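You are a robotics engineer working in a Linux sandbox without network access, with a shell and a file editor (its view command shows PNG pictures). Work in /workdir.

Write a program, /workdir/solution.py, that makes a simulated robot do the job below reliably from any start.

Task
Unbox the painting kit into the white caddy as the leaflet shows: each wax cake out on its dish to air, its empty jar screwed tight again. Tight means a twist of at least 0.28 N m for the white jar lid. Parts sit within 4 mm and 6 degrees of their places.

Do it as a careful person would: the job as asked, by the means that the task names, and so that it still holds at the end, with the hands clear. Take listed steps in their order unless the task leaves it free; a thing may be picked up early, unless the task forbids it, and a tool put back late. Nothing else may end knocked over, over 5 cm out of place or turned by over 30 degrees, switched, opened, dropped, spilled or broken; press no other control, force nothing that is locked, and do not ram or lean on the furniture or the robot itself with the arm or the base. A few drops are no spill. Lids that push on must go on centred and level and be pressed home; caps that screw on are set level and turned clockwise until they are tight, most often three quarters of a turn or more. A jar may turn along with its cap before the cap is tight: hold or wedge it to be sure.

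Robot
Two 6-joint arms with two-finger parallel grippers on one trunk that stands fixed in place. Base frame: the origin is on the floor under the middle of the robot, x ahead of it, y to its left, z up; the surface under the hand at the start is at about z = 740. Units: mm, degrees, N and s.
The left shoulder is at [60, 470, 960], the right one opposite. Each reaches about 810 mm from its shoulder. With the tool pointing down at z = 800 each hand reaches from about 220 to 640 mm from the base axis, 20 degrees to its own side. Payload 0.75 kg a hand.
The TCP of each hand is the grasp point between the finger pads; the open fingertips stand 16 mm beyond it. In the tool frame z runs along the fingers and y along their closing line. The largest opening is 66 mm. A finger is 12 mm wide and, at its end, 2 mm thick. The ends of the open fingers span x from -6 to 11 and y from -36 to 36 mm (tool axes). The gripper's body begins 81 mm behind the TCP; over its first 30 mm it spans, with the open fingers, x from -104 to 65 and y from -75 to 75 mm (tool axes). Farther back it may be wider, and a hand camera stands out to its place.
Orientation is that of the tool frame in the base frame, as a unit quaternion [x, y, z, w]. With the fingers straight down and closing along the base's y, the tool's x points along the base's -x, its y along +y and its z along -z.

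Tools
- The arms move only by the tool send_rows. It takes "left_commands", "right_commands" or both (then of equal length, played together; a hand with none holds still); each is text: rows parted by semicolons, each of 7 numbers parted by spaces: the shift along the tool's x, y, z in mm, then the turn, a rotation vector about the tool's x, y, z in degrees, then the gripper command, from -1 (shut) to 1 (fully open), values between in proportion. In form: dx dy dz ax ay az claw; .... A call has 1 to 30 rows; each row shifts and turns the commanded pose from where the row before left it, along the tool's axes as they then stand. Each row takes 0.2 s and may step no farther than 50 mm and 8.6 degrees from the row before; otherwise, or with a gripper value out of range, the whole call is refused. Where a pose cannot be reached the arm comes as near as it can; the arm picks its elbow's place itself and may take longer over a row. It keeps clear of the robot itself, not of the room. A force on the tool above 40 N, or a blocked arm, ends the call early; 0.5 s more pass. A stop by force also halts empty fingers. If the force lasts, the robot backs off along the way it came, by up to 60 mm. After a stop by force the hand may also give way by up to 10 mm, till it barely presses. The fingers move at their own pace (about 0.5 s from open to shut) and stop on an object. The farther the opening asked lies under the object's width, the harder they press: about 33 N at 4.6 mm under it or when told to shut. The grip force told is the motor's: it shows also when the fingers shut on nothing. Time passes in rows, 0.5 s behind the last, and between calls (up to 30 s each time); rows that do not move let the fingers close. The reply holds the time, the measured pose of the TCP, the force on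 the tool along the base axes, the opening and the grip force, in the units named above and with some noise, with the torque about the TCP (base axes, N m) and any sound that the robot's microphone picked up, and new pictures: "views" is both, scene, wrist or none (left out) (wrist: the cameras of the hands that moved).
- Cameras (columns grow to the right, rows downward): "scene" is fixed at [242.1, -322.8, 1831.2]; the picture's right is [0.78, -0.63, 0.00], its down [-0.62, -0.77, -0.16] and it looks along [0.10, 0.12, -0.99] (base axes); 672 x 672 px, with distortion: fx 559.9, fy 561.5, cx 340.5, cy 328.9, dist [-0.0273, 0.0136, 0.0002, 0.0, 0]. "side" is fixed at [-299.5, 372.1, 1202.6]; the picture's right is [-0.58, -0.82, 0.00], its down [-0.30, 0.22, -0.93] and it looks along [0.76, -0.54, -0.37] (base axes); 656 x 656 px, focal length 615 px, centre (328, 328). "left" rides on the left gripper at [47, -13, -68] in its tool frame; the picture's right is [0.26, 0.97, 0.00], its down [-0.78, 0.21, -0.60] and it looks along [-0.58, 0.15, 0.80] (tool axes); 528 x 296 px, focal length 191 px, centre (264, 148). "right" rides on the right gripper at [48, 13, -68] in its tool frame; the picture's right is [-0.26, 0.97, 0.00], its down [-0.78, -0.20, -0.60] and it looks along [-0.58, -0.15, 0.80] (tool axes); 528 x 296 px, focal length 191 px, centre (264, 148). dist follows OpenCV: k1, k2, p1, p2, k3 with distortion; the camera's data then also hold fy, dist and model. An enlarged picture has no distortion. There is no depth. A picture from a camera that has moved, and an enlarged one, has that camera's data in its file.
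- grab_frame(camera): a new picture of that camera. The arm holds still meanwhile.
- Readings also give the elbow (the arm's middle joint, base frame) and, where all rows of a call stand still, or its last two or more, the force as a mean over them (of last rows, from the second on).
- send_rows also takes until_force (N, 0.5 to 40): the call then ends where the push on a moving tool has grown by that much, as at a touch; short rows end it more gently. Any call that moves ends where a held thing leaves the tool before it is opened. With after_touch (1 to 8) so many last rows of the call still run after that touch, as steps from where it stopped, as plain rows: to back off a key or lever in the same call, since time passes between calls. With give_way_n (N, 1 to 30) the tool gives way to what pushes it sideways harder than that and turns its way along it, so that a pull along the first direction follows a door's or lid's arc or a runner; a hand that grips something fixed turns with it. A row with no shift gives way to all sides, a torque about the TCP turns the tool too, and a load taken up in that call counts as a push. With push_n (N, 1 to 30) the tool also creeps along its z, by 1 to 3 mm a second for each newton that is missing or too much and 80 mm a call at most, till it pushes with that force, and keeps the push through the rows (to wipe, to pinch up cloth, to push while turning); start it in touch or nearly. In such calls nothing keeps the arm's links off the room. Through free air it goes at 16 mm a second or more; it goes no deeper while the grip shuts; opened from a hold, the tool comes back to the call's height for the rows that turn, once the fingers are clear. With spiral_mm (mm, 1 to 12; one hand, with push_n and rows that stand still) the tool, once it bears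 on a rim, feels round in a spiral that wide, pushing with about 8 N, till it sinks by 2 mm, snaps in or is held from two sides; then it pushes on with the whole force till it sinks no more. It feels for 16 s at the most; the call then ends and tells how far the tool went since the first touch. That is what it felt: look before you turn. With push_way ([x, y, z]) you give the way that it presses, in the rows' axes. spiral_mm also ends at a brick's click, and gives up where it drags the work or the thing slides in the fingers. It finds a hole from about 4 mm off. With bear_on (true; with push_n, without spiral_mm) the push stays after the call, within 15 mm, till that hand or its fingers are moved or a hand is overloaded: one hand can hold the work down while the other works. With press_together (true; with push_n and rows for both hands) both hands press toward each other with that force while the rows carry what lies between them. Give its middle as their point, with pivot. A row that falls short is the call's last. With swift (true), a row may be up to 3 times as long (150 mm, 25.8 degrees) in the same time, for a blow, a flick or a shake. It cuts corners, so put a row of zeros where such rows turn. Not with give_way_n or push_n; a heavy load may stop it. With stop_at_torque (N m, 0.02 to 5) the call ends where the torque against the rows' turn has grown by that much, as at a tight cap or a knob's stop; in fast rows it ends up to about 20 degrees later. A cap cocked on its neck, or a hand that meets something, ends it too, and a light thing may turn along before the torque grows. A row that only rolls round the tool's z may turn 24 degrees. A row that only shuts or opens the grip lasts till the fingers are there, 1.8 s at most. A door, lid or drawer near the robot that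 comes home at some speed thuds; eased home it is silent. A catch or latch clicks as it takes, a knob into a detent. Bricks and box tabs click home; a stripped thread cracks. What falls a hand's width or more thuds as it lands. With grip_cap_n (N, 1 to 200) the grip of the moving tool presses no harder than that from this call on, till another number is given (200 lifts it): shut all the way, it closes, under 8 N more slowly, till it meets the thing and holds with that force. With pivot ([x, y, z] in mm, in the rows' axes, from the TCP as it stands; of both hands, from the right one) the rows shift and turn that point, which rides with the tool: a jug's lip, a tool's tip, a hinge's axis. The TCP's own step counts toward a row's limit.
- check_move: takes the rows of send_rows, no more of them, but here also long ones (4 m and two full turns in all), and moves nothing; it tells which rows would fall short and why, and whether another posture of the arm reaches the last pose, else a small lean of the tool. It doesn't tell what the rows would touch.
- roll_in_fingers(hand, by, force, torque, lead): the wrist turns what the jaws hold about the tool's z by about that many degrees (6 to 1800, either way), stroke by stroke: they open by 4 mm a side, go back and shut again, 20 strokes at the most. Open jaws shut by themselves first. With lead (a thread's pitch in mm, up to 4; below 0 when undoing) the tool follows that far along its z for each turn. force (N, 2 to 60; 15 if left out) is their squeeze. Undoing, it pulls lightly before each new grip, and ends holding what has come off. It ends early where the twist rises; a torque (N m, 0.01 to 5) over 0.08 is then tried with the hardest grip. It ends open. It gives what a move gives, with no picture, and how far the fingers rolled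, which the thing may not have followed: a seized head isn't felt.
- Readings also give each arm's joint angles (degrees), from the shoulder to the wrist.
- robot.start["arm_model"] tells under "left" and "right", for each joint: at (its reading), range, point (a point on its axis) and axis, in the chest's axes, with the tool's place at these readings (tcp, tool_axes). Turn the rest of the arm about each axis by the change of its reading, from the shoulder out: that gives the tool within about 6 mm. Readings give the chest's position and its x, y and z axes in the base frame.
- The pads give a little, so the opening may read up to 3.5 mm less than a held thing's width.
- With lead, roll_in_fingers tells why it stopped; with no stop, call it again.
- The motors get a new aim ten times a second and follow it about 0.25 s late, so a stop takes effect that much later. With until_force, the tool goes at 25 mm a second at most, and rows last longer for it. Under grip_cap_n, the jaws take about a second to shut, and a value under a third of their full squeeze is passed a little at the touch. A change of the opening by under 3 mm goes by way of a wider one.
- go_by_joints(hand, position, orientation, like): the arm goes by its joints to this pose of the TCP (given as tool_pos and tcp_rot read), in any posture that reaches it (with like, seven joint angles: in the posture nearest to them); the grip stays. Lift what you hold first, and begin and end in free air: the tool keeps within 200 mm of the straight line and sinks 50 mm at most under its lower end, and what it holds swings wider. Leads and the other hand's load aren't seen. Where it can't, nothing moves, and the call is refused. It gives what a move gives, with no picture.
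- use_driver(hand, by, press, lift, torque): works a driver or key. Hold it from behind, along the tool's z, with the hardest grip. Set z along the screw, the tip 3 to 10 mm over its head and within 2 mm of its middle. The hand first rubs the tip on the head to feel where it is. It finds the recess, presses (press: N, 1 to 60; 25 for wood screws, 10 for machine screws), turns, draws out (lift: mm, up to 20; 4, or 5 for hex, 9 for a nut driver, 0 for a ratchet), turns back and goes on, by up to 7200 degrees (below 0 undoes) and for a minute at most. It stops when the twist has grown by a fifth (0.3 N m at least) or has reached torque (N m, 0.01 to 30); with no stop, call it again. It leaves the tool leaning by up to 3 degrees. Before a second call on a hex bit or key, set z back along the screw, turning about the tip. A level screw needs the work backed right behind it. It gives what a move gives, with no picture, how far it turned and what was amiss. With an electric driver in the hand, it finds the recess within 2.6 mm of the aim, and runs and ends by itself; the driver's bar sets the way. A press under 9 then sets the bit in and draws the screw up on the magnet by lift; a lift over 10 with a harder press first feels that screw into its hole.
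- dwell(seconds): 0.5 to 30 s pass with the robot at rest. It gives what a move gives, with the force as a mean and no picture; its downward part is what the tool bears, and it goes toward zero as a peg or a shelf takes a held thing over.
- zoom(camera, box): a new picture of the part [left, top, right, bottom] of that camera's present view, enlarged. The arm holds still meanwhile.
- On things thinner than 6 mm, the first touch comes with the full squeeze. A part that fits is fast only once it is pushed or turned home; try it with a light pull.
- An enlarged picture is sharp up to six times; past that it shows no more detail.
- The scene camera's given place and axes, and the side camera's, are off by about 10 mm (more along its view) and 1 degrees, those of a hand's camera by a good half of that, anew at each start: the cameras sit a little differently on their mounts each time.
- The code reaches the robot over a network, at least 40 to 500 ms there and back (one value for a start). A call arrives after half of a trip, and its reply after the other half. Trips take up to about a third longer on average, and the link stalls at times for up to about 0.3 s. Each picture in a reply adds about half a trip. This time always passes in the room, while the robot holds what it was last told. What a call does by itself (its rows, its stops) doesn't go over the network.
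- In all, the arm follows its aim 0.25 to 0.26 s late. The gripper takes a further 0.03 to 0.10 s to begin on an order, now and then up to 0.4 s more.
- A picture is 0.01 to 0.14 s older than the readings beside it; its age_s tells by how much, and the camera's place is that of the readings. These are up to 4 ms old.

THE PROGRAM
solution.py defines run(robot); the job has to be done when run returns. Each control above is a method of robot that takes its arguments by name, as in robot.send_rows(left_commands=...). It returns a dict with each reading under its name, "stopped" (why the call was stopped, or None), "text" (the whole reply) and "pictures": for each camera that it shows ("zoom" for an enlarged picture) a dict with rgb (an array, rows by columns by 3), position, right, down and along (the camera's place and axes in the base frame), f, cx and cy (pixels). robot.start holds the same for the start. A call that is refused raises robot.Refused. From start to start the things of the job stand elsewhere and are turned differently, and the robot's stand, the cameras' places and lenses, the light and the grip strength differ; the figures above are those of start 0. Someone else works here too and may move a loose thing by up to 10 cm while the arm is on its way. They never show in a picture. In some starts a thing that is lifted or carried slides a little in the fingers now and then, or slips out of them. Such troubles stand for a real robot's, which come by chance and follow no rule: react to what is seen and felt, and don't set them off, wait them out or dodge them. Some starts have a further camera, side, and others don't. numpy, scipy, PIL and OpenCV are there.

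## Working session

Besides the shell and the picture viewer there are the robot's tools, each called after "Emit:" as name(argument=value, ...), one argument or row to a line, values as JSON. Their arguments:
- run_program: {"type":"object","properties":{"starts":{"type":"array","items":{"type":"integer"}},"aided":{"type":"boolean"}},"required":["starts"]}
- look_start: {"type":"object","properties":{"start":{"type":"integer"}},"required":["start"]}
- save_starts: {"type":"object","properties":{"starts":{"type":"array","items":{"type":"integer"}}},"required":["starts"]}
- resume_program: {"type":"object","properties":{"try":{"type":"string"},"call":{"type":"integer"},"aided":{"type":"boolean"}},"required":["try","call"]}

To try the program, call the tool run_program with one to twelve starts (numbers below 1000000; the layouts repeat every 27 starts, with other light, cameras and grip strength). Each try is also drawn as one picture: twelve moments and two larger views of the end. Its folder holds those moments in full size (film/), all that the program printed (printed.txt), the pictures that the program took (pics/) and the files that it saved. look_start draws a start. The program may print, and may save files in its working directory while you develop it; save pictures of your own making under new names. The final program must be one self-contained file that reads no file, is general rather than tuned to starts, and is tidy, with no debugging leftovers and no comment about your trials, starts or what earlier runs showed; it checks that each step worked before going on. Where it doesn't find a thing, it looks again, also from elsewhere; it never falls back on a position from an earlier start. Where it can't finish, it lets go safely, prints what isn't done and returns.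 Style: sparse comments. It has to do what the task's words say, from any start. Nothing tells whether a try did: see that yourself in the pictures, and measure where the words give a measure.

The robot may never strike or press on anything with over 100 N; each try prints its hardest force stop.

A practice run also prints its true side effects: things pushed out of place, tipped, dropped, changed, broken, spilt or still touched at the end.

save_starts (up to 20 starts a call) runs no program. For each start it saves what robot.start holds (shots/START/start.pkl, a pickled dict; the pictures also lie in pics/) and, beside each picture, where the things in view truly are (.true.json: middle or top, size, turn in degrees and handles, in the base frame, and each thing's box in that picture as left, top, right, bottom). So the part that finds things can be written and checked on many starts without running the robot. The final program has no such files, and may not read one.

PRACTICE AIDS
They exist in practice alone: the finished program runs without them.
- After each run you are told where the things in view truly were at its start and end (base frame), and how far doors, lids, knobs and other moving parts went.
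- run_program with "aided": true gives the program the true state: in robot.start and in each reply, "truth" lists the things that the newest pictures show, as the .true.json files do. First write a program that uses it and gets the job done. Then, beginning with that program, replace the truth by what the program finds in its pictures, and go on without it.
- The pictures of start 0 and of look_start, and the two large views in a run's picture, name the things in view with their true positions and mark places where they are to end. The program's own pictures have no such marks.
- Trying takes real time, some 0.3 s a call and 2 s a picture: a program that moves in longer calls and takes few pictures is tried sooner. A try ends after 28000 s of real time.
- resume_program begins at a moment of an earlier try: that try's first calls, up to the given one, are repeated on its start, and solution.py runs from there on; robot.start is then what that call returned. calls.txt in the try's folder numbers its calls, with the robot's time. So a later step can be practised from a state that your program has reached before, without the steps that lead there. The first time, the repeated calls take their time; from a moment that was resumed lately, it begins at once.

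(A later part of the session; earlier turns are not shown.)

```bash
cd /workdir; cat src/l_jars.py
```

```text
# ---------------------------------------------------------------- the jars' lids

TIGHT = 0.39
PITCH = 3.0
ON_GLASS = Pose((-PAD_X, 0, -TIP - 3.5))
AXIS_POINT = ON_GLASS.inv().p


class Defeat(Exception):
    """The job cannot be finished."""


class Screwing:
    """One hand holds a jar by its lid, while the other takes the glass from below and turns it."""

    def __init__(self, hands, move):
        self.hands, self.move, self.stock, self.rig = hands, move, hands.stock, hands.rig
        self.jar, self.holder = move.thing, move.arm
        self.turner = next(arm for arm in self.rig.arms.values() if arm is not self.holder)

    def run(self):
        self.hands.make_known(self.turner)
        self.hands.pick(self.move)
        self.holder.grip(0, 200)
        self.holder.held_width = self.holder.width
        try:
            cake = self.cake_inside(self.meet())
            if cake:
                self.empty(cake)
            self.tighten()
        finally:
            self.withdraw()
        self.jar.tight = True
        if cake:
            self.hands.set_down(self.holder)
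        else:
            self.hands.place(self.move)

    def fits(self, arm, q):
        if q is None or (q < Q_LOW + 8).any() or (q > Q_HIGH - 8).any() or abs(q[4]) < 18:
            return False
        return self.stock.planner.wrist_room(self.rig.from_base * chain(arm.side, q)[0]) > WRIST_ROOM

    def postures(self):
        """Poses and joint angles at which the hands face each other, their fingers in line and the jar's mouth raised."""
        options = []
        for x, y, z, turn, spin in itertools.product((-137, -60), (0, 70), (1070, 1110), (-25, 0, 25), range(0, 360, 15)):
            middle = self.rig.site.poses["caddy"]((x, self.rig.from_base.p[1] + y * self.holder.side, z))
            pose = Pose(middle, about_z(90 * self.holder.side + turn) @ about_y(62) @ about_z(spin))
            lid = pose * self.holder.hold.inv()
            for flip in (0, 180):
                glass = aligned(self.jar, pose, ON_GLASS, lid * Pose(R=about_z(flip)))
                stops = (self.holder, lid), (self.turner, glass), (self.turner, glass * Pose(-Z * 80))
                qs = [arm.joints_for(tool, exact=False) for arm, tool in stops]
                if all(self.fits(arm, q) for (arm, _), q in zip(stops, qs)):
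                    options.append((wrist_strain(qs[0]) + wrist_strain(qs[1]), len(options), lid, glass, qs[:2]))
        if not options:
            raise Trouble("the hands cannot meet at the jar")
        return min(options)[2:]

    def glass(self, back=0.0, like=None):
        """The turning hand's pose on the glass, or so far behind it."""
        return aligned(self.jar, self.holder.pose * self.holder.hold, Pose(-Z * back) * ON_GLASS, like or self.turner.pose)

    def meet(self):
        """Brings the hands together, and gives a view of the jar from below."""
        hands, holder, turner = self.hands, self.holder, self.turner
        lid, glass, (q_lid, q_glass) = self.postures()
        hands.travel(holder, holder.joints_for(lid, q_lid))
        hands.check_hold(holder, 0.4)
        turner.opening = 56
        hands.travel(turner, turner.joints_for(self.glass(80, glass), q_glass))
        hands.move(turner, self.glass(30, glass))
        return turner.picture()

    def cake_inside(self, view):
        """The missing cake that shows through the glass, if any."""
        uv = view.project((self.holder.pose * self.holder.hold)(np.mgrid[-9:10:3, -9:10:3, -8:-7].reshape(3, -1).T))
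        shares = {view.tint(t, uv).mean(): t for t in self.stock.things if isinstance(t, Cake) and t.pose is None}
        return shares[max(shares)] if shares and max(shares) > 0.35 else None

    def take_glass(self, force):
        turner = self.turner
        if turner.opening > 0:
            if norm(self.glass().p - turner.pose.p) > 12:
                turner.settle(self.glass(22), (1.5, 2.0, 2.0), AXIS_POINT, 3)
                self.hands.move(turner, self.glass(), 5)
            turner.settle(self.glass(), (1.1, 1.2, 1.5), AXIS_POINT, 4)
        turner.grip(0, force)
        if not 34.5 < turner.width < 40.5 or not self.hands.still_holds(self.holder):
            raise Trouble("the second hand missed the jar")

    def twist(self):
        """The torque between the hands, as the mean of what both arms read."""
        return (self.holder.torque - self.turner.torque) @ self.turner.told.R[:, 2] / 2

    def roll(self, by, step, pitch=0.0, start=None, **options):
        """Turns the hand about the jar's axis; tells whether it went all the way."""
        turner, path, q = self.turner, [], self.turner.q
        start = (start or turner.pose) * ON_GLASS.inv()
        for turn in np.linspace(0, by, int(abs(by) / step) + 2)[1:]:
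            q = turner.joints_for(start * Pose(Z * pitch * turn / 360, about_z(turn)) * ON_GLASS, q)
            path.append(q)
        return turner.follow(path, False, **options)

    def room(self, way):
        """How many degrees the turning hand can still roll this way."""
        return 162 + way * self.turner.side * self.turner.q[5]

    def regrip(self, way, force):
        """Lets go of the glass, rolls back as far as the wrist goes, and takes hold again."""
        self.turner.grip(50)
        self.roll(-way * self.room(-way), 7.5, start=self.glass(3))
        self.take_glass(force)

    def strain(self):
        """Twists in small steps; tells whether the twist reached its mark before the glass had turned much."""
        turner, first, readings = self.turner, self.turner.q[5], [0.0]
        while abs(turner.q[5] - first) < 14 and len(readings) < 30:
            step = 0.0 if readings[-1] > TIGHT else float(np.clip(8 * (TIGHT - readings[-1]), 0.7, 2.0))
            self.rig.send(turner.rows([turner.aim - np.eye(6)[5] * turner.side * step]), [turner])
            readings.append(self.twist())
            if min(readings[-2:]) > TIGHT - 0.04 and np.mean(readings[-2:]) > TIGHT:
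                return turner.width > 34.5
        return False

    def tighten(self):
        for _ in range(9):
            if self.room(1) < 30:
                self.regrip(1, 200)
            else:
                self.take_glass(200)
            if self.strain():
                return
            if self.twist() < 0.2:
                self.turner.grip(0, 12)
                self.roll(self.room(1), 4, PITCH, stop_at_torque=0.15)
            self.turner.grip(48)
        raise Trouble("the lid does not get tight")

    def gap(self):
        """How far the glass has been drawn from the lid."""
        return -((self.holder.pose * self.holder.hold).inv() * self.turner.pose)(AXIS_POINT)[2]

    def comes_off(self):
        """Pulls lightly at the glass; if the thread holds, the hand goes back."""
        turner, before, pose = self.turner, self.gap(), self.turner.pose
        turner.move(pose * Pose(-Z * 12), 3, free=False)
        if self.gap() > before + 3:
            return True
        turner.move(pose, 3, free=False)
        return False

    def unscrew(self):
        """Takes the glass off the lid; gives the turning hand's pose, seen from the other, at which the thread begins."""
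        turner = self.turner
        self.roll(self.room(1), 7.5)
        self.take_glass(200)
        for _ in range(5):
            gap = self.gap()
            self.roll(-20, 2.0)
            self.roll(-self.room(-1), 7, PITCH)
            if turner.width < 34.5:
                break
            seat = self.holder.pose.inv() * turner.pose * Pose(Z * (self.gap() - gap - 0.8))
            if self.comes_off():
                return seat
            self.regrip(-1, 200)
        raise Trouble("the jar does not open")

    def pouring(self, spot, turn, spin, obstacles):
        """The cost and the joint angles of tipping the glass over a spot, as low as the hand allows."""
        turner, path, heights = self.turner, [self.turner.q], []
        shape = np.vstack([hand_shape(turner.side, 38)[0][::4], ON_GLASS.inv()(cylinder(20, -15, 13).skin(10))])
        way = about_z(heading(spot - self.rig.from_base(shoulder(turner.side))) + turn)
        for pitch in np.linspace(80, 145, 12):
            R = way @ about_y(pitch) @ about_z(spin)
            tool = Pose(spot - R @ (AXIS_POINT + Z * 12), R)
            points = tool(shape)
            height = spot[2] + 9 - points[:, 2].min()
            while obstacles.distance(points + Z * height).min() < 8:
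                height += 5
            q = turner.joints_for(tool.shifted(Z * height), path[-1] * (1, 1, 1, 1, 1, bool(heights)), False)
            if not self.fits(turner, q):
                return NEVER, None
            path.append(q)
            heights.append(height)
        if min(turner.true_pose(q).R[2, 2] for q in np.linspace(*path[:2], 9)) < 0.12:
            return NEVER, None
        return np.mean(heights[4:]) / 6 + np.mean([wrist_strain(q) for q in path]), path[1:]

    def way_to_pour(self):
        planner, cake = self.stock.planner, self.stock.things[0]
        obstacles = planner.obstacles(self.jar)
        spots = planner.free_spots(cake, obstacles, 0, True, 22)
        ways = [self.pouring(s.p - Z * cake.half, turn, spin, obstacles.near(s.p, 300))
                for s in spots for turn in (-50, -25, 25, 50) for spin in (0, 90, -90)]
        cost, path = min(ways, key=lambda w: w[0], default=(NEVER, None))
        if cost == NEVER:
            raise Trouble("there is no room to empty the jar")
        return path

    def pour(self, path):
        self.hands.travel(self.turner, path[0])
        self.turner.follow([q for a, b in zip(path, path[1:]) for q in np.linspace(a, b, 3)[1:]] + path[-1:] * 5, False)

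    def empty(self, cake):
        """Opens the jar, tips the cake out at a free spot, and sets the glass back on its lid."""
        hands, holder, turner = self.hands, self.holder, self.turner
        path = self.way_to_pour()
        seat = self.unscrew()
        q_lid, q_glass, axis, self.jar.pose = holder.q, turner.q, turner.pose.R[:, 2], None
        with hands.regardless():
            hands.move(turner, turner.pose.shifted(-35 * axis), 6)
            hands.move(holder, holder.pose.shifted(60 * axis))
            hands.travel(holder, parked(holder))
            for _ in range(2):
                if cake.pose is None:
                    self.pour(path)
                    hands.rise(turner, 70)
                    hands.travel(turner, parked(turner))
                    self.stock.survey()
        for _ in range(6):
            with hands.regardless():
                return self.close(seat, q_lid, q_glass)
        self.abandon()

    def engage(self, seat):
        """Guides the glass into its lid; tells whether it got as far as the thread."""
        turner, point, before, stalls, waits = self.turner, AXIS_POINT + Z * 12, NEVER, 0, 0
        for _ in range(25):
            miss, axis = turner.miss(self.holder.pose * seat, point), turner.pose.R[:, 2]
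            left = miss[:3] @ axis
            off, advance = miss[:3] - left * axis, min(left + 0.5, 2.0)
            if left < 0.7 or stalls > 2:
                break
            if 5 < left < 9 and norm(off) > 0.9 and waits < 5:
                advance, waits = 0.2, waits + 1
            stalls, before = stalls + (advance > 1) if before - left < 0.4 else 0, left
            turner.creep(point, np.r_[0.8 * off + advance * axis, 0.4 * miss[3:]], (0.45, 0.45, 0.6))
        return left < 3

    def close(self, seat, q_lid, q_glass):
        """Sets the glass on its lid, and turns it till the thread holds."""
        hands, holder, turner = self.hands, self.holder, self.turner
        if norm(holder.q - q_lid) > 10:
            hands.travel(holder, q_lid)
        if norm(turner.q[:5] - q_glass[:5]) > 15:
            hands.travel(turner, turner.joints_for(holder.pose * seat * Pose(-Z * 70), q_glass))
        hands.move(turner, holder.pose * seat * Pose(-Z * 18), 6)
        if not self.engage(seat):
            turner.feel_in(turner.pose.R[:, 2])
            turner.settle(holder.pose * seat, (1.0, 1.0, 1.0), AXIS_POINT + Z * 12, 4)
        self.roll(self.room(1), 5, PITCH, holder.pose * seat * Pose(Z * 2.5), stop_at_torque=0.25)
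        if self.comes_off():
            self.roll(-self.room(-1), 7.5, start=turner.pose * Pose(-Z * 5))
            raise Trouble("the lid's thread did not catch")

    def abandon(self):
        """Lays the glass down, and leaves the other hand to do the same with the lid."""
        hands, holder, turner = self.hands, self.holder, self.turner
        holder.hold = holder.hold * Pose(Z * 19)
        hands.move(turner, turner.pose * Pose(-Z * 35), 6)
        hands.travel(holder, parked(holder))
        self.pour(self.way_to_pour())
        turner.grip(56)
        raise Defeat("the jar cannot be closed again")

    def withdraw(self):
        turner = self.turner
        if norm(turner.q - parked(turner)) > 10:
            turner.grip(56)
            self.hands.move(turner, turner.pose * Pose(-Z * 75))
            self.hands.travel(turner, parked(turner))


def wrist_strain(q):
    return norm(q[3:] / (60, 70, 110)) ** 2
```

```bash
cd /workdir; cat src/e_arm.py src/d_kin.py
```

```text
# ---------------------------------------------------------------- one arm: where it truly is, and how to move it

BASE, OFFSET, GIVE, STRETCH, PAD, MOUNT, LOCAL = (slice(a, b) for a, b in zip((0, 6, 12, 18, 20, 23, 29), (6, 12, 18, 20, 23, 29, 35)))
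LOCAL_SPREAD = vec(0.7, 0.7, 0.7, 0.2, 0.2, 0.3)
MODEL_SPREAD = np.r_[14, 14, 3, 0.3, 0.3, 1.2, 1, 1, 1, 3, 2, 2, 0.01, 0.15, 0.3, 0.6, 0.8, 0.01, 0.7, 0.7, 0.6, 0.6, 0.6,
                     7, 7, 7, 0.6, 0.6, 0.6, LOCAL_SPREAD]
OPEN = 66.0
LEARNING = vec(0.5, 0.5, 0.3, 0.4, 0.3, 0.4)
LEAST_MOVE = vec(0.03, 0.12, 0.1, 0.08, 0.06, 0.15)
REVERSAL = vec(1.5, 3.5, 2.5)
TOUCH = 3.5


class Arm:
    """The readings come from the motors; a Kalman filter fed by the hand's camera turns them into true poses."""

    def __init__(self, rig, name):
        self.rig, self.name, self.side = rig, name, SIDE[name]
        self.x, self.P = np.zeros(len(MODEL_SPREAD)), np.diag(MODEL_SPREAD ** 2)
        self.q, self.opening, self.cap = None, OPEN, None
        self.read(rig.robot.start)
        self.aim, self.way = self.q.copy(), np.zeros(6)
        self.lead = np.array([[-0.17, -1.8, -0.5, -0.15, -0.3, -0.15], [0.17, -0.4, -0.1, 0.15, 0.0, 0.15]])
        self.mount = self.told.inv() * View(rig.robot.start["pictures"][name]).told
        self.known, self.gain = False, 1.0
        self.load, self.hold, self.held_width, self.origin = None, None, 0.0, None

    def read(self, reply):
        key = self.name + "_"
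        if key + "tool_pos" not in reply:
            return
        self.told = Pose(reply[key + "tool_pos"], Rotation.from_quat(reply[key + "tcp_rot"]).as_matrix())
        self.width, self.force = reply[key + "gripper_width"], np.array(reply[key + "ft_force"])
        self.torque = np.array(reply[key + "ft_torque"])
        q = np.delete(np.array(reply[key + "joint angles"], float), 2)
        J = jacobian(self.side, q)
        q = q + np.linalg.solve(J.T @ J + 0.5 * np.eye(6), J.T @ self.told.minus(chain(self.side, q)[0]))
        if self.q is not None:
            keep = np.exp(-norm(J @ (q - self.q) * vec(1, 1, 1, 3, 3, 3)) / 150 - 0.002)
            self.x[LOCAL] *= keep
            self.P[LOCAL] *= keep
            self.P[:, LOCAL] *= keep
            self.P[LOCAL, LOCAL] += np.diag(LOCAL_SPREAD ** 2) * (1 - keep ** 2)
        self.q = q

    def true_pose(self, q, x=None):
        x = self.x if x is None else x
        tool = chain(self.side, q + x[OFFSET] + x[GIVE] * gravity_torques(self.side, q), x[STRETCH])[0] * Pose(x[PAD])
        pivot = Pose(shoulder(self.side))
        return (self.rig.from_base * pivot.nudged(x[BASE]) * pivot.inv() * tool).nudged(x[LOCAL])

    def camera_pose(self, x=None):
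        x = self.x if x is None else x
        return self.true_pose(self.q, x) * self.mount.nudged(x[MOUNT])

    @property
    def pose(self):
        return self.true_pose(self.q)

    def joints_for(self, pose, near=None, exact=True):
        """Joint readings at which the tool truly has this pose, or None."""
        pivot = Pose(shoulder(self.side))
        to_arm = (self.rig.from_base * pivot.nudged(self.x[BASE]) * pivot.inv()).inv()
        q = inverse(self.side, to_arm * pose * Pose(-self.x[PAD]), None if near is None else near + self.x[OFFSET])
        if q is None:
            return None
        q = q - self.x[OFFSET]
        for _ in range(2 * exact):
            J = jacobian(self.side, q + self.x[OFFSET])
            miss = pose.minus(self.true_pose(q))
            q = q + np.linalg.solve(J.T @ J + 0.002 * np.eye(6), J.T @ np.r_[to_arm.R @ miss[:3], to_arm.R @ miss[3:]])
        return q

    # -- seeing

    def picture(self, box=None):
        if box is None:
            pic = self.rig.call("grab_frame", camera=self.name)["pictures"][self.name]
        else:
            pic = self.rig.call("zoom", camera=self.name, box=[int(round(b)) for b in box])["pictures"]["zoom"]
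        return self.place_view(View(pic, self.gain))

    def place_view(self, view):
        view.pose, view.tool, view.shade, view.caddy = self.camera_pose(), self.pose, 1.0, self.rig.site.poses["caddy"]
        view.hidden = finger_mask(view, view.tool, self.width)
        return view

    def camera_slopes(self):
        now = self.camera_pose()
        return np.stack([self.camera_pose(self.x + 0.01 * d).minus(now) / 0.01 for d in np.eye(len(self.x))], 1)

    def absorb(self, H, change, cov):
        """Updates the filter, given the change and the remaining covariance of the quantity H x."""
        before = H @ self.P @ H.T
        gain = self.P @ H.T @ np.linalg.inv(before)
        self.x = self.x + gain @ change
        self.P = self.P - gain @ (before - cov) @ gain.T
        return gain

    def fix(self, view):
        """Corrects the hand's pose by the fixed things in a fresh view; tells whether that worked."""
        H = self.camera_slopes()
        spread = H @ self.P @ H.T
        site, fit = self.rig.site, None
        if self.known:
            doubt = np.sqrt(np.trace(spread[3:, 3:])) / 57 + np.sqrt(np.trace(spread[:3, :3])) / 120
            first = float(np.clip(1.5 * doubt * view.f, 3, 12))
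            fit = site.fit_camera(view, spread, (first, 0.6 * first + 0.8, 2.5, 2))
        if fit is None or fit.share < 0.55:
            wide = site.search_camera(view, spread + np.diag(vec(3, 3, 3, 1, 1, 1) ** 2), 3.0 if self.known else 10.0)
            if wide and wide.share > 0.6 and wide.count > 150:
                fit = site.fit_camera(view, spread, (2.5, 2), wide.x)
        good = fit is not None and fit.share >= 0.55 and fit.count >= (25 if self.known else 150)
        if good:
            seen = view.pose.nudged(fit.x)
            gain = self.absorb(H, fit.x, fit.cov)
            self.x = self.x + gain @ seen.minus(self.camera_pose())
            self.known = True
        self.place_view(view)
        return good

    def look(self, box=None):
        view = self.picture(box)
        view.fixed = self.fix(view)
        return view

    def learn_mount(self, views):
        """Finds the camera's place on the hand from the fingertips; views are (view, opening)."""
        mount = self.mount
        grid = np.arange(-19.5, 19.6, 1.5)
        shifts = np.stack(np.meshgrid(grid, grid, grid), -1).reshape(-1, 3)
        score = np.zeros(len(shifts))
        for view, width in views:
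            view.hidden[:] = 0
            e = finger_edges(width, np.zeros(3), 12)[::3]
            light = cv2.GaussianBlur(np.clip(view.img.mean(2), 45, 110), (0, 0), 2)
            n, uv = image_normals(view, e, mount)[2], view.project(e.p[None] - shifts[:, None], mount)
            score += (view.sample(uv + 5 * n, light) - view.sample(uv - 5 * n, light)).sum(1)
        x = np.r_[shifts[score.argmax()], 0, 0, 0]
        spread = self.P[MOUNT, MOUNT]
        for length, reaches in ((12, (12, 8, 6, 4)), (26, (6, 4, 3, 2, 2))):
            edges = [finger_edges(width, mount.p + x[:3], length) for _, width in views]
            fit = fit_edges(lambda x: [(v, e, mount.nudged(x), True) for (v, _), e in zip(views, edges)], x, spread, reaches,
                            self.x[MOUNT], noise=2.0)
            x = fit.x
        if fit.share > 0.55:
            self.absorb(np.eye(len(self.x))[MOUNT], x - self.x[MOUNT], fit.cov)
        return fit.share > 0.55

    # -- moving

    def rows(self, aims):
        """Rows that take the commanded pose through these joint angles."""
        rows, before = [], chain(self.side, self.aim)[0]
        for aim in aims:
            after = chain(self.side, aim)[0]
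            step = before.inv() * after
            rows.append(" ".join("%.4f" % v for v in (*step.p, *rotvec(step.R), self.opening / 33 - 1)))
            before, self.aim = after, aim
        return {self.name + "_commands": ";".join(rows)}

    def leads(self, q):
        """How far a command must run ahead of each joint to turn it backward or forward."""
        return self.lead * vec(1, max(gravity_torques(self.side, q)[1], 2.0) / 7.5, 1, 1, 1, 1)

    def aims_along(self, path):
        """Commands for a path of joint angles, and the way that each joint turns last."""
        aims, before, lead, way = [], self.q, self.aim - self.q, np.zeros(6)
        for q in path:
            moves = np.abs(q - before) > 0.9 * LEAST_MOVE
            way = np.where(moves, np.sign(q - before), way)
            low, high = self.leads(q)
            lead = np.where(way > 0, high, np.where(way < 0, low, np.clip(lead, 0.8 * low + 0.2 * high, 0.2 * low + 0.8 * high)))
            aim, last = np.clip(q + lead, Q_LOW + 0.5, Q_HIGH - 0.5), aims[-1] if aims else self.aim
            step = chain(self.side, aim)[0].minus(chain(self.side, last)[0])
            count = int(max(norm(step[:3]) / 46, norm(step[3:]) / 8.0)) + 1
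            aims += [last + (aim - last) * (k + 1) / count for k in range(count)]
            before = np.where(moves, q, before)
        return aims, way

    def learn_leads(self, goal, way):
        for j in np.flatnonzero(way):
            self.lead[int(way[j] > 0), j] += LEARNING[j] * np.clip(goal[j] - self.q[j], -0.8, 0.8)
        self.lead = np.clip(self.lead, -3.5, 1.5)
        middle = self.lead.mean(0)
        self.lead = np.array([np.minimum(self.lead[0], middle), np.maximum(self.lead[1], middle)])

    def jump(self, q):
        """Goes to joint angles in one call, if the robot finds a way; unlike rows, this sets the wrist's branch."""
        aim, self.way = np.clip(q + self.leads(q).mean(0), Q_LOW + 0.5, Q_HIGH - 0.5), np.zeros(6)
        pose = chain(self.side, aim)[0]
        try:
            reply = self.rig.call("go_by_joints", hand=self.name, position=pose.p.tolist(), like=np.insert(aim, 2, 0).tolist(),
                                  orientation=Rotation.from_matrix(pose.R).as_quat().tolist())
        except self.rig.robot.Refused:
            return False
        self.aim = self.q.copy() if reply["stopped"] else aim
        return not reply["stopped"]

    def anchor(self):
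        """Sets the commanded pose to where the arm stands, after the robot has changed it by itself."""
        if not self.jump(self.q):
            self.aim = self.q.copy()

    def follow(self, path, free=True, **options):
        return self.rig.follow({self: path}, free, **options)

    def line(self, target, step=12.0, turn=4.0, start=None):
        """Joint angles along a straight line to a true pose."""
        q = self.q if start is None else start
        start = self.true_pose(q)
        gap = target.minus(start)
        path = []
        for share in eased(max(norm(gap[:3]) / step, norm(gap[3:]) / turn)):
            q = self.joints_for(start.toward(target, share), q)
            if q is None or (q < Q_LOW).any() or (q > Q_HIGH).any():
                raise Trouble("the %s arm cannot reach that far" % self.name)
            path.append(q)
        return path

    def move(self, target, step=12.0, **options):
        return self.follow(self.line(target, step), **options)

    def slopes(self, point):
        now = self.pose * Pose(point)
        return np.stack([(self.true_pose(self.q + 0.01 * d) * Pose(point)).minus(now) / 0.01 for d in np.eye(6)], 1)

    def creep(self, point, step, spread):
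        """One short row that nudges a point of the tool; the big joints are reversed only where that is worth their play."""
        weights = 1 / np.repeat(spread, (2, 1, 3))
        A, b = np.vstack([self.slopes(point) * weights[:, None], 0.3 * np.eye(6)]), np.r_[step * weights, np.zeros(6)]
        options = []
        for way in itertools.product((1, -1, 0), repeat=3):
            way = np.array(way)
            if (way != 0)[self.way[:3] != 0].all():
                fit = lsq_linear(A, b, (np.r_[np.where(way < 0, -9, -1e-6), -9, -9, -9], np.r_[np.where(way > 0, 9, 1e-6), 9, 9, 9]), "bvls")
                options.append((2 * fit.cost + REVERSAL @ (np.abs(way - self.way[:3]) / 2), len(options), fit.x, way))
        dq, way = min(options)[2:]
        way = np.r_[way, np.where(np.abs(dq[3:]) > 0.2, np.sign(dq[3:]), self.way[3:])]
        low, high = self.leads(self.q)
        taut = self.q + (low + high) / 2 + 0.375 * way * (high - low)
        aim, self.way = np.where((way != self.way) & (way * (taut - self.aim) > 0), taut, self.aim) + dq, way
        return self.rig.send(self.rows([aim]), [self])

    def miss(self, target, point):
        return (target * Pose(point)).minus(self.pose * Pose(point))

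    def settle(self, target, within=(0.6, 2.5, 1.0), point=(0, 0, 0), tries=6):
        """Trims the pose till a point of the tool is within tolerances sideways, in height and in angle."""
        for attempt in range(tries + 1):
            miss = self.miss(target, point)
            error = max(norm(miss[:2]) / within[0], abs(miss[2]) / within[1], norm(miss[3:]) / within[2])
            if error < 1 or attempt == tries:
                return error
            if norm(miss[:3]) > 6:
                self.move(target, 5)
            else:
                self.creep(point, 0.9 * miss, 0.6 * np.array(within))

    def ease_in(self, target, point, depth, play):
        """Lowers a point of the tool to a target that lies so deep in a hollow; tells whether it got there.

        It goes in short steps and steers all the while, so that a part that bears lightly on the rim slides in.
        """
        before, waits, stalls = NEVER, 0, 0
        for _ in range(45):
            miss, push = self.miss(target, point), self.force[2]
            left, inside = -miss[2], -miss[2] < depth - 2.5
            held = push > TOUCH and before - left < 0.4
            stalls = stalls + held if before - left < 1 else 0
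            if left < 0.9 or (held and left < min(3.0, depth / 2.5)):
                return True
            if stalls > (6 if inside else 3) or (held and push > (11 if inside else 7)):
                return False
            drop = 1.0 if held else min(left, 7.0 if inside else max(2.0, left - depth - 3))
            if depth - 0.5 < left < depth + 3.5 and norm(miss[:2]) > play and waits < 4:
                drop, waits = 0.2, waits + 1
            before = left
            if not self.creep(point, np.r_[np.clip(0.8 * miss[:2], -2.5, 2.5), -drop, 0.4 * miss[3:]], (0.4, 0.6 + drop / 8, 0.6)):
                return False
        return False

    def feel_in(self, way):
        """Lets the robot feel round for a hollow that lies this way."""
        tool_way = (self.pose.R.T @ way).round(4).tolist()
        self.rig.call("send_rows", **self.rows([self.aim]), push_n=3, spiral_mm=4, push_way=tool_way)
        self.anchor()

    def grip(self, opening, force=None):
        options = {} if force in (None, self.cap) else {"grip_cap_n": force}
        self.opening, self.cap = float(np.clip(opening, 0, OPEN)), force or self.cap
        self.rig.send(self.rows([self.aim]), [self], **options)


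def eased(steps):
    """Shares of a way of so many steps that starts and ends gently."""
    count = int(np.ceil(steps))
    if count < 2:
        return [1.0]
    t = (np.arange(count + 2) + 1.0) / (count + 2)
    return 0.35 * t + 0.65 * (3 - 2 * t) * t * t


class Rig:
    """The robot, its two arms, and the way from the base frame to the work frame."""

    def __init__(self, robot):
        self.robot, self.from_base, self.site, self.arms = robot, Pose(), Site(), {}
        self.arms = {name: Arm(self, name) for name in SIDE}

    def call(self, control, **arguments):
        reply = getattr(self.robot, control)(**arguments)
        for arm in self.arms.values():
            arm.read(reply)
        return reply

    def send(self, rows, arms, **options):
        reply = self.call("send_rows", **rows, **options)
        if reply["stopped"] or "out of reach" in reply["text"]:
            for arm in arms:
                arm.anchor()
            return False
        return True

    def follow(self, paths, free=True, **options):
        """Moves arms through their paths of joint angles; tells whether they went all the way."""
        plans = {arm: arm.aims_along(path) for arm, path in paths.items()}
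        count = max(len(aims) for aims, _ in plans.values())
        count += count > 6 and free
        for k in range(0, count, 30):
            rows = {}
            for arm, (aims, _) in plans.items():
                rows.update(arm.rows((aims + aims[-1:] * count)[k:min(k + 30, count)]))
            if not self.send(rows, paths, **options):
                return False
        for arm, (_, way) in plans.items():
            arm.way = np.where(way, way, arm.way)
            if free:
                arm.learn_leads(paths[arm][-1], way)
        return True


# ---------------------------------------------------------------- kinematics and the hand's shape

UPPER, ELBOW_BEND, FORE, HAND = 305.94, 11.25, 300.0, 200.0
# The shoulder is kept from leaning far back, where the upper arm could meet a wall.
Q_LOW, Q_HIGH = vec(-175, -28, 2, -175, -105, -175), vec(175, 70, 178, 175, 126, 175)
TIP, PAD_X = 16.0, 3.3
MASSES = (0.8, 0.7, 0.7)


def about_y(deg):
    c, s = np.cos(np.radians(deg)), np.sin(np.radians(deg))
    return np.array([[c, 0, s], [0, 1, 0], [-s, 0, c]])


def about_z(deg):
    c, s = np.cos(np.radians(deg)), np.sin(np.radians(deg))
    return np.array([[c, -s, 0], [s, c, 0], [0, 0, 1]])


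def shoulder(side):
    return vec(60, 470 * side, 960)


def chain(side, q, stretch=(0.0, 0.0)):
    """Tool pose, elbow, wrist and the joints' axes at the six joint angles q."""
    waist = about_z(-side * q[0])
    elbow = shoulder(side) + waist @ about_y(q[1] + ELBOW_BEND)[:, 2] * (UPPER + stretch[0])
    fore = waist @ about_y(q[1] + q[2])
    wrist = elbow + fore[:, 2] * (FORE + stretch[1])
    rolled = fore @ about_z(-side * q[3])
    R = rolled @ about_y(q[4]) @ about_z(-side * q[5])
    axes = np.array([-side * Z, waist[:, 1], waist[:, 1], -side * fore[:, 2], rolled[:, 1], -side * R[:, 2]])
    return Pose(wrist + R[:, 2] * HAND, R), elbow, wrist, axes


def jacobian(side, q):
    """Tool shift (mm) and turn (degrees) for each degree of each joint."""
    tool, elbow, wrist, axes = chain(side, q)
    levers = tool.p - np.array([shoulder(side)] * 2 + [elbow] + [wrist] * 3)
    return np.vstack([np.radians(np.cross(axes, levers)).T, axes.T])


def gravity_torques(side, q):
    tool, elbow, wrist, axes = chain(side, q)
    base = shoulder(side)
    weights = [(1, base + 0.7 * (elbow - base)), (2, elbow + 0.6 * (wrist - elbow)), (5, tool((-8, 0, -110)))]
    pivots = [base, base, elbow, wrist, wrist, wrist]
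    return vec(*[sum(axes[j] @ np.cross(at - pivots[j], -Z) * m * 0.0098 for m, (last, at) in zip(MASSES, weights) if last >= j)
                 for j in range(6)])


def inverse(side, pose, near=None):
    """Joint angles for a tool pose, elbow up, or None; near picks the wrist's branch."""
    d = pose.p - pose.R[:, 2] * HAND - shoulder(side)
    length = norm(d)
    if not 130 < length < UPPER + FORE - 0.3:
        return None
    q0 = -side * heading(d)
    lift = np.degrees(np.arccos((UPPER ** 2 + length ** 2 - FORE ** 2) / (2 * UPPER * length)))
    bend = np.degrees(np.arccos((length ** 2 - UPPER ** 2 - FORE ** 2) / (2 * UPPER * FORE)))
    q1, q2 = np.degrees(np.arccos(d[2] / length)) - lift - ELBOW_BEND, bend + ELBOW_BEND
    W = (about_z(-side * q0) @ about_y(q1 + q2)).T @ pose.R
    q4 = np.degrees(np.arccos(np.clip(W[2, 2], -1, 1)))
    q3, q5 = -side * np.degrees(np.arctan2(W[1, 2], W[0, 2])), -side * np.degrees(np.arctan2(W[2, 1], -W[2, 0]))
    q = vec(q0, q1, q2, q3, q4, q5)
    flipped = vec(q0, q1, q2, wrap(q3 + 180), -q4, wrap(q5 + 180))
    if near is None:
        return flipped if abs(q3) > 105 else q
    q = flipped if near[4] < 0 else q
    q[[3, 5]] = near[[3, 5]] + wrap(q[[3, 5]] - near[[3, 5]])
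    return q


def finger_point(s, width, x, y, back):
    """A point of finger s, y out from its inner face and back from its tip, in the tool frame."""
    return vec(x, s * (width / 2 + y + 0.097 * back), TIP - back)


def finger_edges(width, eye, length=26.0):
    parts = []
    for s in (1, -1):
        near, far, outer = (finger_point(s, width, x, y, 0) for x, y in ((8.3, 0), (-1.65, 0), (8.3, 1.55)))
        parts += [segment(outer, finger_point(s, width, 8.3 + 0.195 * length, 1.55 + 0.354 * length, length),
                          X + s * Y, BLACK, WHITE, 24), segment(near, outer, X + Z, BLACK, WHITE, 2)]
        if s * eye[1] < width / 2 - 3:
            parts += [segment(near, far, -s * Y, BLACK, WHITE, 8),
                      segment(far, finger_point(s, width, -1.65 - 0.355 * length, 0, length), -s * Y, BLACK, WHITE, 24)]
    return join(parts)


def finger_section(s, width, back):
    thick = np.interp(back, (0, 38, 55, 75), (1.6, 15.5, 30, 34))
    near, far = 8.3 + 0.2 * back + np.interp(back, (38, 55), (0, 3)), -1.7 - 0.355 * min(back, 50)
    inner = -0.097 * back * (back > 45)
    return np.array([finger_point(s, width, x, y, back) for x in (near, far) for y in (inner, thick)])


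def finger_mask(view, tool, width, grow=3):
    mask = np.zeros(view.img.shape[:2], np.uint8)
    for s in (1, -1):
        for a, b in ((0, 38), (38, 55), (55, 68)):
            uv = view.project(tool(np.vstack([finger_section(s, width, a), finger_section(s, width, b)])))
            cv2.fillConvexPoly(mask, cv2.convexHull(np.clip(uv, -3000, 3000).round().astype(np.int32)), 1)
    return cv2.dilate(mask, np.ones((2 * grow + 1,) * 2, np.uint8)).astype(np.float32)
```

```bash
cd /workdir; cat src/k_handling.py src/m_job.py src/z_main.py
```

```text
# ---------------------------------------------------------------- picking up and setting down

class Replan(Trouble):
    """Things are not quite as the plan took them to be."""


def parked(arm):
    return inverse(arm.side, Pose((50, 200 * arm.side, 980), about_z(-90 * arm.side) @ DOWN))


def joint_line(arm, goal):
    return [arm.q + (goal - arm.q) * share for share in eased(np.abs(goal - arm.q).max() / 5)]


class Handler:
    def __init__(self, rig, stock):
        self.rig, self.stock, self.planner, self.active = rig, stock, stock.planner, None

    def travel(self, arm, q):
        if q is None:
            raise Trouble("the %s arm cannot reach that far" % arm.name)
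        path = self.planner.route(arm, q)
        straight = [k for k, p in enumerate(path[:-1]) if abs(p[4]) < 9]
        first, last = (straight[0], straight[-1] + 1) if straight else (len(path), len(path))
        legs = ((arm.follow, path[:first]), (lambda rest: arm.jump(rest[0]) or arm.follow(rest[:1]), path[last:]),
                (arm.follow, path[last + 1:]))
        if not all(go(leg) for go, leg in legs if leg):
            raise Trouble("the %s arm was stopped on its way" % arm.name)

    def park(self):
        if self.active:
            self.travel(self.active, parked(self.active))
            self.active = None

    def use(self, arm):
        if self.active is not arm:
            self.park()
            self.active = arm
        for attempt in range(3):
            if arm.known:
                return
            self.calibrate(arm, attempt)
        if not arm.known:
            raise Trouble("the %s hand's camera does not show the caddy" % arm.name)

    def make_known(self, arm):
        if not arm.known:
            self.use(arm)

    def within_reach(self, arm, tool):
        """Joint angles for a tool pose, drawn toward the shoulder as far as need be."""
        inward = unit((self.rig.from_base(shoulder(arm.side)) - tool.p) * (1, 1, 0))
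        return next(q for q in (arm.joints_for(tool.shifted(15 * k * inward)) for k in range(30)) if q is not None and q[2] > 45)

    def calibrate(self, arm, attempt):
        s = arm.side
        self.travel(arm, self.within_reach(arm, Pose((-70 + 20 * attempt, (60 + 25 * attempt) * s, 960), about_z(-30 * s) @ DOWN)))
        views = []
        for opening in (40, OPEN):
            arm.grip(opening)
            views.append((arm.picture((144, 70, 384, 204)), arm.width))
        if not arm.learn_mount(views):
            return
        view = self.stock.look(arm)
        if view.fixed:
            arm.gain = arm.gain * self.rig.site.colour_gain([view])
            self.travel(arm, self.within_reach(arm, Pose((-110, 120 * s, 890), about_z(-80 * s) @ about_y(10) @ DOWN)))
            self.stock.look(arm)

    def peer(self, arm, point, tilt=26, turn=0):
        """A close view of a point, from the side of the arm's shoulder."""
        self.use(arm)
        arm.opening = OPEN
        R = about_z(heading(self.rig.from_base(shoulder(arm.side)) - point) + turn) @ about_y(tilt) @ DOWN
        self.travel(arm, self.within_reach(arm, Pose(vec(*point[:2], max(point[2] + 12, 770)) - R @ (-11, 0, 160), R)))
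        return self.stock.look(arm)

    def nearer_arm(self, point):
        return min(self.rig.arms.values(), key=lambda arm: norm(self.rig.from_base(shoulder(arm.side)) - point))

    def inspect(self, thing):
        """Takes a close look at a part and at what lies next to it."""
        view = self.peer(self.nearer_arm(thing.pose.p), thing.pose.p)
        self.examine(thing, view, 100)
        self.stock.review_neighbours(thing, view)

    def verify(self, thing, view=None):
        """Makes sure that a part is where it was left, if need be by views from other sides."""
        arm = self.active or self.nearer_arm(thing.pose.p)
        others = (self.peer(arm, thing.pose.p, tilt + 24 * thing.long, turn) for tilt, turn in ((30, 0), (22, 25), (22, -25)))
        for view in itertools.chain([view] if view else [], others):
            sighting = self.stock.seek(thing, view, 40)
            if sighting.quality > 0.55 and (sighting.shown > 0.35 or norm(sighting.pose.p - thing.pose.p) < 4):
                self.stock.note(thing, sighting)
                thing.placed = self.stock.is_home(thing)
                return
        thing.pose, thing.placed = None, False
        raise Trouble("the %s is not where it should be" % thing.name)

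    def sweep(self, thing):
        """Searches the table with the hands' cameras."""
        for y, x in itertools.product((340, 170, 0, -170, -340), (-110, 110)):
            point = vec(x, y, BOARD)
            finder = self.stock.finder(self.peer(self.nearer_arm(point), point), point)
            found = finder.find(thing, self.stock.places_near(point, 175), 6)
            if found and found[0].quality > 0.62:
                return self.stock.note(thing, found[0])

    def move(self, arm, target, step=12.0):
        if not arm.move(target, step):
            raise Trouble("the %s hand was stopped" % arm.name)

    def holds(self, arm, width):
        return max(width - 4.5, 0.4 * width) < arm.width < width + 1.2

    def pick(self, move):
        arm, thing, grip, tool = move.arm, move.thing, move.grip, move.pick.tool
        self.use(arm)
        arm.opening = move.pick.opening
        planned = thing.pose
        self.travel(arm, arm.joints_for(tool.shifted(way_in(tool) * hover_height(thing, planned, tool)), move.pick.q))
        for stage in range(2):
            view = self.stock.look(arm)
            again = self.stock.recheck(thing, view) if stage else None
            if again and again.level and again.quality > 0.55:
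                self.stock.note(thing, again)
            elif not again or again.shown > 0.3:
                self.examine(thing, view, 10 if stage else 100)
            if stage == 0 and self.stock.is_home(thing):
                thing.placed = True
                raise Replan("the %s is in its place already" % thing.name)
            self.confirm(thing, planned)
            tool = aligned(thing, thing.pose, grip.pose, tool)
            if stage == 0:
                over = tool.shifted(way_in(tool) * (hover_height(thing, planned, tool) - 21))
                self.move(arm, over)
                arm.settle(over, (1.3, 3.0, 1.5), PAD_POINT, 3)
                self.move(arm, tool, 5)
            arm.settle(tool, (2.0, 2.0, 2.0) if stage == 0 else (1.1, 1.0, 1.5), PAD_POINT, 3)
        arm.grip(0, thing.squeeze)
        if not self.holds(arm, grip.width):
            arm.grip(move.pick.opening)
            self.stock.lose(thing)
            raise Trouble("the fingers missed the %s" % thing.name)
        arm.load, arm.hold = thing, centred(thing, arm.pose.inv() * thing.pose, grip)
        arm.held_width, arm.origin, thing.placed = arm.width, thing.pose if thing.level else None, False
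        thing.surprises, thing.doubted = 0, False
        way = self.planner.lift_way(thing, self.planner.obstacles(thing))[0]
        self.move(arm, arm.pose.shifted(way * 30), 7)

    def nudge(self, cake):
        plan = self.planner.nudge(cake)
        if plan is None:
            raise Trouble("the fingers cannot get at the %s" % cake.name)
        (arm, tool, stroke), planned = plan, cake.pose
        self.use(arm)
        arm.opening = 0
        self.travel(arm, arm.joints_for(tool.shifted(30 * Z)))
        self.examine(cake, self.stock.look(arm), 100)
        self.confirm(cake, planned)
        tool = tool.shifted((cake.pose.p - planned.p) * (1, 1, 0))
        for height, within in ((9, (0.8, 2.0, 1.5)), (0, (1.5, 1.2, 2.0))):
            self.move(arm, tool.shifted(height * Z), 5)
            arm.settle(tool.shifted(height * Z), within, (PAD_X, 0, TIP), 4)
        self.move(arm, tool.shifted(stroke), 2)
        self.move(arm, tool.shifted(0.8 * stroke + 30 * Z), 6)
        self.inspect(cake)

    def confirm(self, thing, planned):
        """Calls a pick off if the part is not as planned; every other large change is first checked from above."""
        change = departure(thing, planned)
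        if change > 20:
            thing.doubted = not thing.doubted
            if thing.doubted:
                thing.pose = None
                raise Trouble("the %s has moved" % thing.name)
        if change > 3 + thing.surprises:
            thing.surprises += 1
            raise Replan("the %s is not where it was thought to be" % thing.name)

    def examine(self, thing, view, reach):
        sighting = self.stock.seek(thing, view, reach)
        if sighting.quality < 0.45:
            self.stock.lose(thing)
            raise Trouble("the %s is not to be seen" % thing.name)
        self.stock.note(thing, sighting)

    def still_holds(self, arm):
        return arm.width > arm.held_width - np.clip(0.25 * arm.held_width, 1.0, 8.0)

    def check_hold(self, arm, margin=0.3):
        """Looks where the hand is, and how the part sits in it; a slide must fit better by the margin to be believed."""
        thing = arm.load
        view = self.stock.look(arm)
        if not self.still_holds(arm):
            raise Trouble("the %s slipped out of the fingers" % thing.name)
        tool, around = view.tool, self.planner.obstacles(thing)
        pose = tool * arm.hold
        axes, pad = np.kron(np.eye(2), tool.R), Pose(tool(PAD_POINT))

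        def fit(start, shift, lean):
            lever = np.eye(6)
            lever[:3, 3:] = np.radians(np.cross(np.eye(3), start.p - pad.p)).T
            spread = lever @ axes * vec(shift, 0.2, shift, 0.6 * lean + 0.2, lean, 0.6 * lean + 0.2)
            return Sighting(thing, view, around, start, without_spin(thing, start.R, spread @ spread.T), 2.0 + shift)

        best = fit(pose, 0.5, 0.35)
        slides = ([pose.shifted(-h * way_in(tool)) for h in (2.5, 5, 7.5)], 0.7, 0.5, margin / 3), \
                 ([pad.nudged(np.r_[0, 0, 0, a * tool.R[:, 1]]) * pad.inv() * pose for a in (-10, -5, 0, 5, 10)], 0.7, 3, margin * 0.7), \
                 ([pose.nudged(axes @ vec(x, 0, z, 0, a, 0)) for x, z, a in SLIDES], 3, 4, margin)
        for starts, shift, lean, need in slides:
            if best.share < 0.97 - need:
                other = max((fit(s, shift, lean) for s in starts), key=lambda s: s.evidence)
                if other.share > best.share + need and other.evidence > best.evidence * (1 + need) + 2:
                    best = other
        if best.share > 0.4:
            arm.hold = tool.inv() * best.pose
        self.last_hold = best
        return view

    def place(self, move):
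        arm, thing, goal = move.arm, move.thing, move.goal
        sink = thing.sink if move.final else 0.0
        down = -goal.R[2] * thing.depth(goal.R)

        def tool_at(height):
            return aligned(thing, goal.shifted(Z * height), arm.hold.inv(), move.drop.tool)

        self.travel(arm, arm.joints_for(tool_at(sink + 24), move.drop.q))
        view = self.check_hold(arm)
        if move.final and not self.stock.caddy_stands(view):
            raise Trouble("the caddy is not where it was")

        def has_sunk():
            return (arm.pose * arm.hold)(down)[2] - goal(down)[2] < (0.4 * sink if move.final else 8)

        for attempt in range(4):
            self.move(arm, tool_at(sink + 7), 7)
            self.check_hold(arm, 0.12 if attempt else 0.3)
            tips = min(tool_at(0)(finger_section(s, arm.width, 0))[:, 2].min() for s in (1, -1))
            last = max(0.3, goal(down)[2] + sink + 1.0 - tips)
            way_down = tool_at(last), arm.hold(down), sink - last, thing.play if move.final else 2.0
            done = arm.ease_in(*way_down) or has_sunk()
            if not done and sink > 4 and (attempt or not thing.long) and self.still_holds(arm):
                arm.feel_in(-Z)
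                done = arm.ease_in(*way_down) or has_sunk()
            if done or not self.still_holds(arm):
                break
            self.move(arm, tool_at(sink + 14), 7)
        else:
            raise Trouble("the %s does not go into its place" % thing.name)
        self.release(arm, move.drop.opening, goal)
        if thing.long and move.final:
            arm.grip(OPEN)
        self.verify(thing, self.stock.look(arm))

    def release(self, arm, opening, pose):
        thing = arm.load
        arm.grip(opening)
        arm.load, thing.pose, thing.level = None, aligned(thing, pose, Pose(), arm.pose * arm.hold), True
        self.move(arm, arm.pose.shifted(way_in(arm.pose) * hover_height(thing, pose, arm.pose)), 8)

    def report(self, trouble):
        print("Trying again:", trouble)

    @contextlib.contextmanager
    def regardless(self):
        try:
            yield
        except Trouble as trouble:
            self.report(trouble)

    def rise(self, arm, height):
        for step in (height, height / 3):
            try:
                return arm.move(arm.pose.shifted(way_in(arm.pose) * step), 8)
            except Trouble:
                continue

    def set_down(self, arm):
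        """Puts what the hand holds back where it came from, or else on a free spot."""
        thing = arm.load
        obstacles, grip = self.planner.obstacles(thing), Grip(Z, 0, 0, arm.width + 1)
        grip.pose = arm.hold.inv()
        spots = [s for lean in thing.leans[:1] + thing.lying for s in self.planner.free_spots(thing, obstacles, lean, True)]
        if arm.origin and self.planner.room_round(thing, arm.origin, self.planner.bodies(thing)) > 5:
            spots.append(arm.origin)
        stops = [(self.planner.stop(arm, thing, spot, grip, obstacles, 60), spot) for spot in spots]
        stops = [(stop.cost + 10 * (spot is not arm.origin), k, stop, spot) for k, (stop, spot) in enumerate(stops) if stop]
        if not stops:
            raise Trouble("there is no room to set the %s down" % thing.name)
        stop, spot = min(stops)[2:]
        self.place(Transfer(thing, arm, grip, stop, spot, stop, False))

    def back_off(self):
        """Leaves the working hand empty and clear of things."""
        arm = self.active
        for attempt in range(3):
            if arm is None or arm.load is None or not self.still_holds(arm):
                break
            with self.regardless():
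                if arm.pose.p[2] < 850:
                    self.rise(arm, 30)
                return self.set_down(arm)
        if arm is not None:
            if arm.load is not None and self.still_holds(arm):
                self.lower_till_touch(arm)
            if arm.load is not None:
                arm.load.pose, arm.load = None, None
            if arm.opening < arm.width + 1:
                arm.grip(arm.width + 10)
            self.rise(arm, 35)

    def lower_till_touch(self, arm):
        """Brings what the hand holds down on the board in front of the caddy."""
        part = arm.pose * arm.hold
        spot = self.rig.site.poses["caddy"]((-137, np.clip(part.p[1], -120, 120), max(part.p[2], 860)))
        with self.regardless():
            self.travel(arm, arm.joints_for(arm.pose.shifted(spot - part.p), arm.q))
        drop = (arm.pose * arm.hold)(arm.load.solids.skin(10))[:, 2].min() - BOARD
        with self.regardless():
            arm.move(arm.pose.shifted(-Z * drop), 5, free=False, until_force=6)

    def transfer(self, move):
        if isinstance(move.thing, Jar) and not move.thing.tight and move.grip.tilt < 60:
            return Screwing(self, move).run()
        self.pick(move)
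        self.place(move)


PAD_POINT = (PAD_X, 0, TIP - 5)
SLIDES = [(x, z, a) for x, z in ((0, 0), (5, 0), (-5, 0), (0, 5), (0, -4)) for a in (0, 12, -12)]


def departure(thing, planned):
    """How far a part has shifted or turned from where the plan had it, in millimetres and degrees alike."""
    turn = angle(thing.pose.R[:, 0], planned.R[:, 0]) if thing.period else 0.0
    return max(norm(thing.pose.p - planned.p), 0.75 * angle(thing.pose.R[:, 2], planned.R[:, 2]), 0.75 * min(turn, 180 - turn))


def centred(thing, hold, grip):
    """A part's pose in the tool frame once the fingers have squared it up."""
    meant = aligned(thing, Pose(), grip.pose, hold.inv()).inv()
    turn = swing(hold.R @ meant.R[1], Y)
    return Pose((hold.p[0], meant.p[1], hold.p[2]), turn @ hold.R)


# ---------------------------------------------------------------- the job

class Job:
    def __init__(self, robot):
        self.rig = Rig(robot)
        self.stock = Inventory(self.rig)
        self.hands = Handler(self.rig, self.stock)

    def begin(self):
        arms = self.rig.arms.values()
        for arm in arms:
            arm.anchor()
        if not any(self.rig.follow({arm: joint_line(arm, parked(arm)) for arm in arms}) for _ in range(2)):
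            raise Trouble("the arms could not clear the view")
        if not any(self.stock.overhead.locate() for _ in range(3)):
            raise Trouble("the caddy is not to be seen")
        self.stock.survey()
        self.rig.from_base = self.stock.overhead.base_frame()

    def survey(self):
        self.hands.park()
        for thing in self.stock.survey():
            with self.hands.regardless():
                self.hands.verify(thing)

    def attempt(self, step, *arguments):
        """Runs a step; if it fails, frees the hands and looks at everything afresh."""
        try:
            step(*arguments)
            return True
        except Replan as trouble:
            self.hands.report(trouble)
            return True
        except (Trouble, self.rig.robot.Refused) as trouble:
            self.hands.report(trouble)
            self.hands.back_off()
            self.survey()
            return False

    def advance(self, thing):
        move = self.stock.planner.next_transfer(thing)
        if move is None:
            self.hands.inspect(thing)
            move = self.stock.planner.next_transfer(thing)
        if move is not None:
            self.hands.transfer(move)
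        elif isinstance(thing, Cake):
            self.hands.nudge(thing)
        else:
            raise Trouble("there is no way to take the %s to its place" % thing.name)

    def set_aside(self, thing):
        move = self.stock.planner.aside(thing, thing.pose.p) or self.stock.planner.next_transfer(thing)
        if move is None:
            raise Trouble("there is no way to lift the %s" % thing.name)
        self.hands.transfer(move)

    def uncover(self, cake):
        """Looks for a cake under the trays that lean and in the jars."""
        trays, jars = ([t for t in self.stock.things if isinstance(t, kind)] for kind in (Tray, Jar))
        for cover in trays + jars:
            if cake.pose is None and cover in trays and cover.pose is not None and not cover.placed:
                self.attempt(self.hands.inspect, cover)
            for _ in range(3):
                suspect = not cover.level if cover in trays else not cover.tight
                if cake.pose is None and cover.pose is not None and suspect and self.attempt(self.set_aside, cover):
                    self.survey()

    def find(self, thing):
        """Looks for a missing part from above, then where it would not show from there, then all over from close by."""
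        self.survey()
        if isinstance(thing, Cake):
            self.uncover(thing)
        elif thing.pose is None and thing.long:
            thing.pose, thing.level = thing.goals(self.rig.site)[0], True
            self.attempt(self.hands.verify, thing)
        if thing.pose is None:
            self.attempt(self.hands.sweep, thing)

    def put_away(self, thing):
        failures = 0
        for _ in range(12):
            if thing.pose is None:
                self.find(thing)
            if thing.placed or thing.pose is None or failures > 3:
                return
            failures += not self.attempt(self.advance, thing)

    def run(self):
        """Goes by the leaflet's order and checks each of its steps from above; a second pass takes up what is left."""
        self.begin()
        things = self.stock.things
        for _ in range(2):
            rounds = dict.fromkeys(things, 2)
            while any(rounds[t] and not t.placed for t in things):
                thing = next(t for t in things if rounds[t] and not t.placed)
                rounds[thing] -= 1
                self.put_away(thing)
                if not any(rounds[t] and not t.placed for t in things if type(t) is type(thing)):
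                    self.survey()

    def let_go(self):
        for step in (self.hands.back_off, self.hands.park):
            try:
                step()
            except (Trouble, self.rig.robot.Refused) as trouble:
                print("Could not clear the hand:", trouble)


def run(robot):
    job = Job(robot)
    try:
        job.run()
    except (Trouble, Defeat, robot.Refused) as trouble:
        print("Giving up:", trouble)
    finally:
        job.let_go()
    left = [thing.name for thing in job.stock.things if not thing.placed]
    print("Not done: " + ", ".join(left) if left else "All parts are in the caddy, and both lids are tight.")
```

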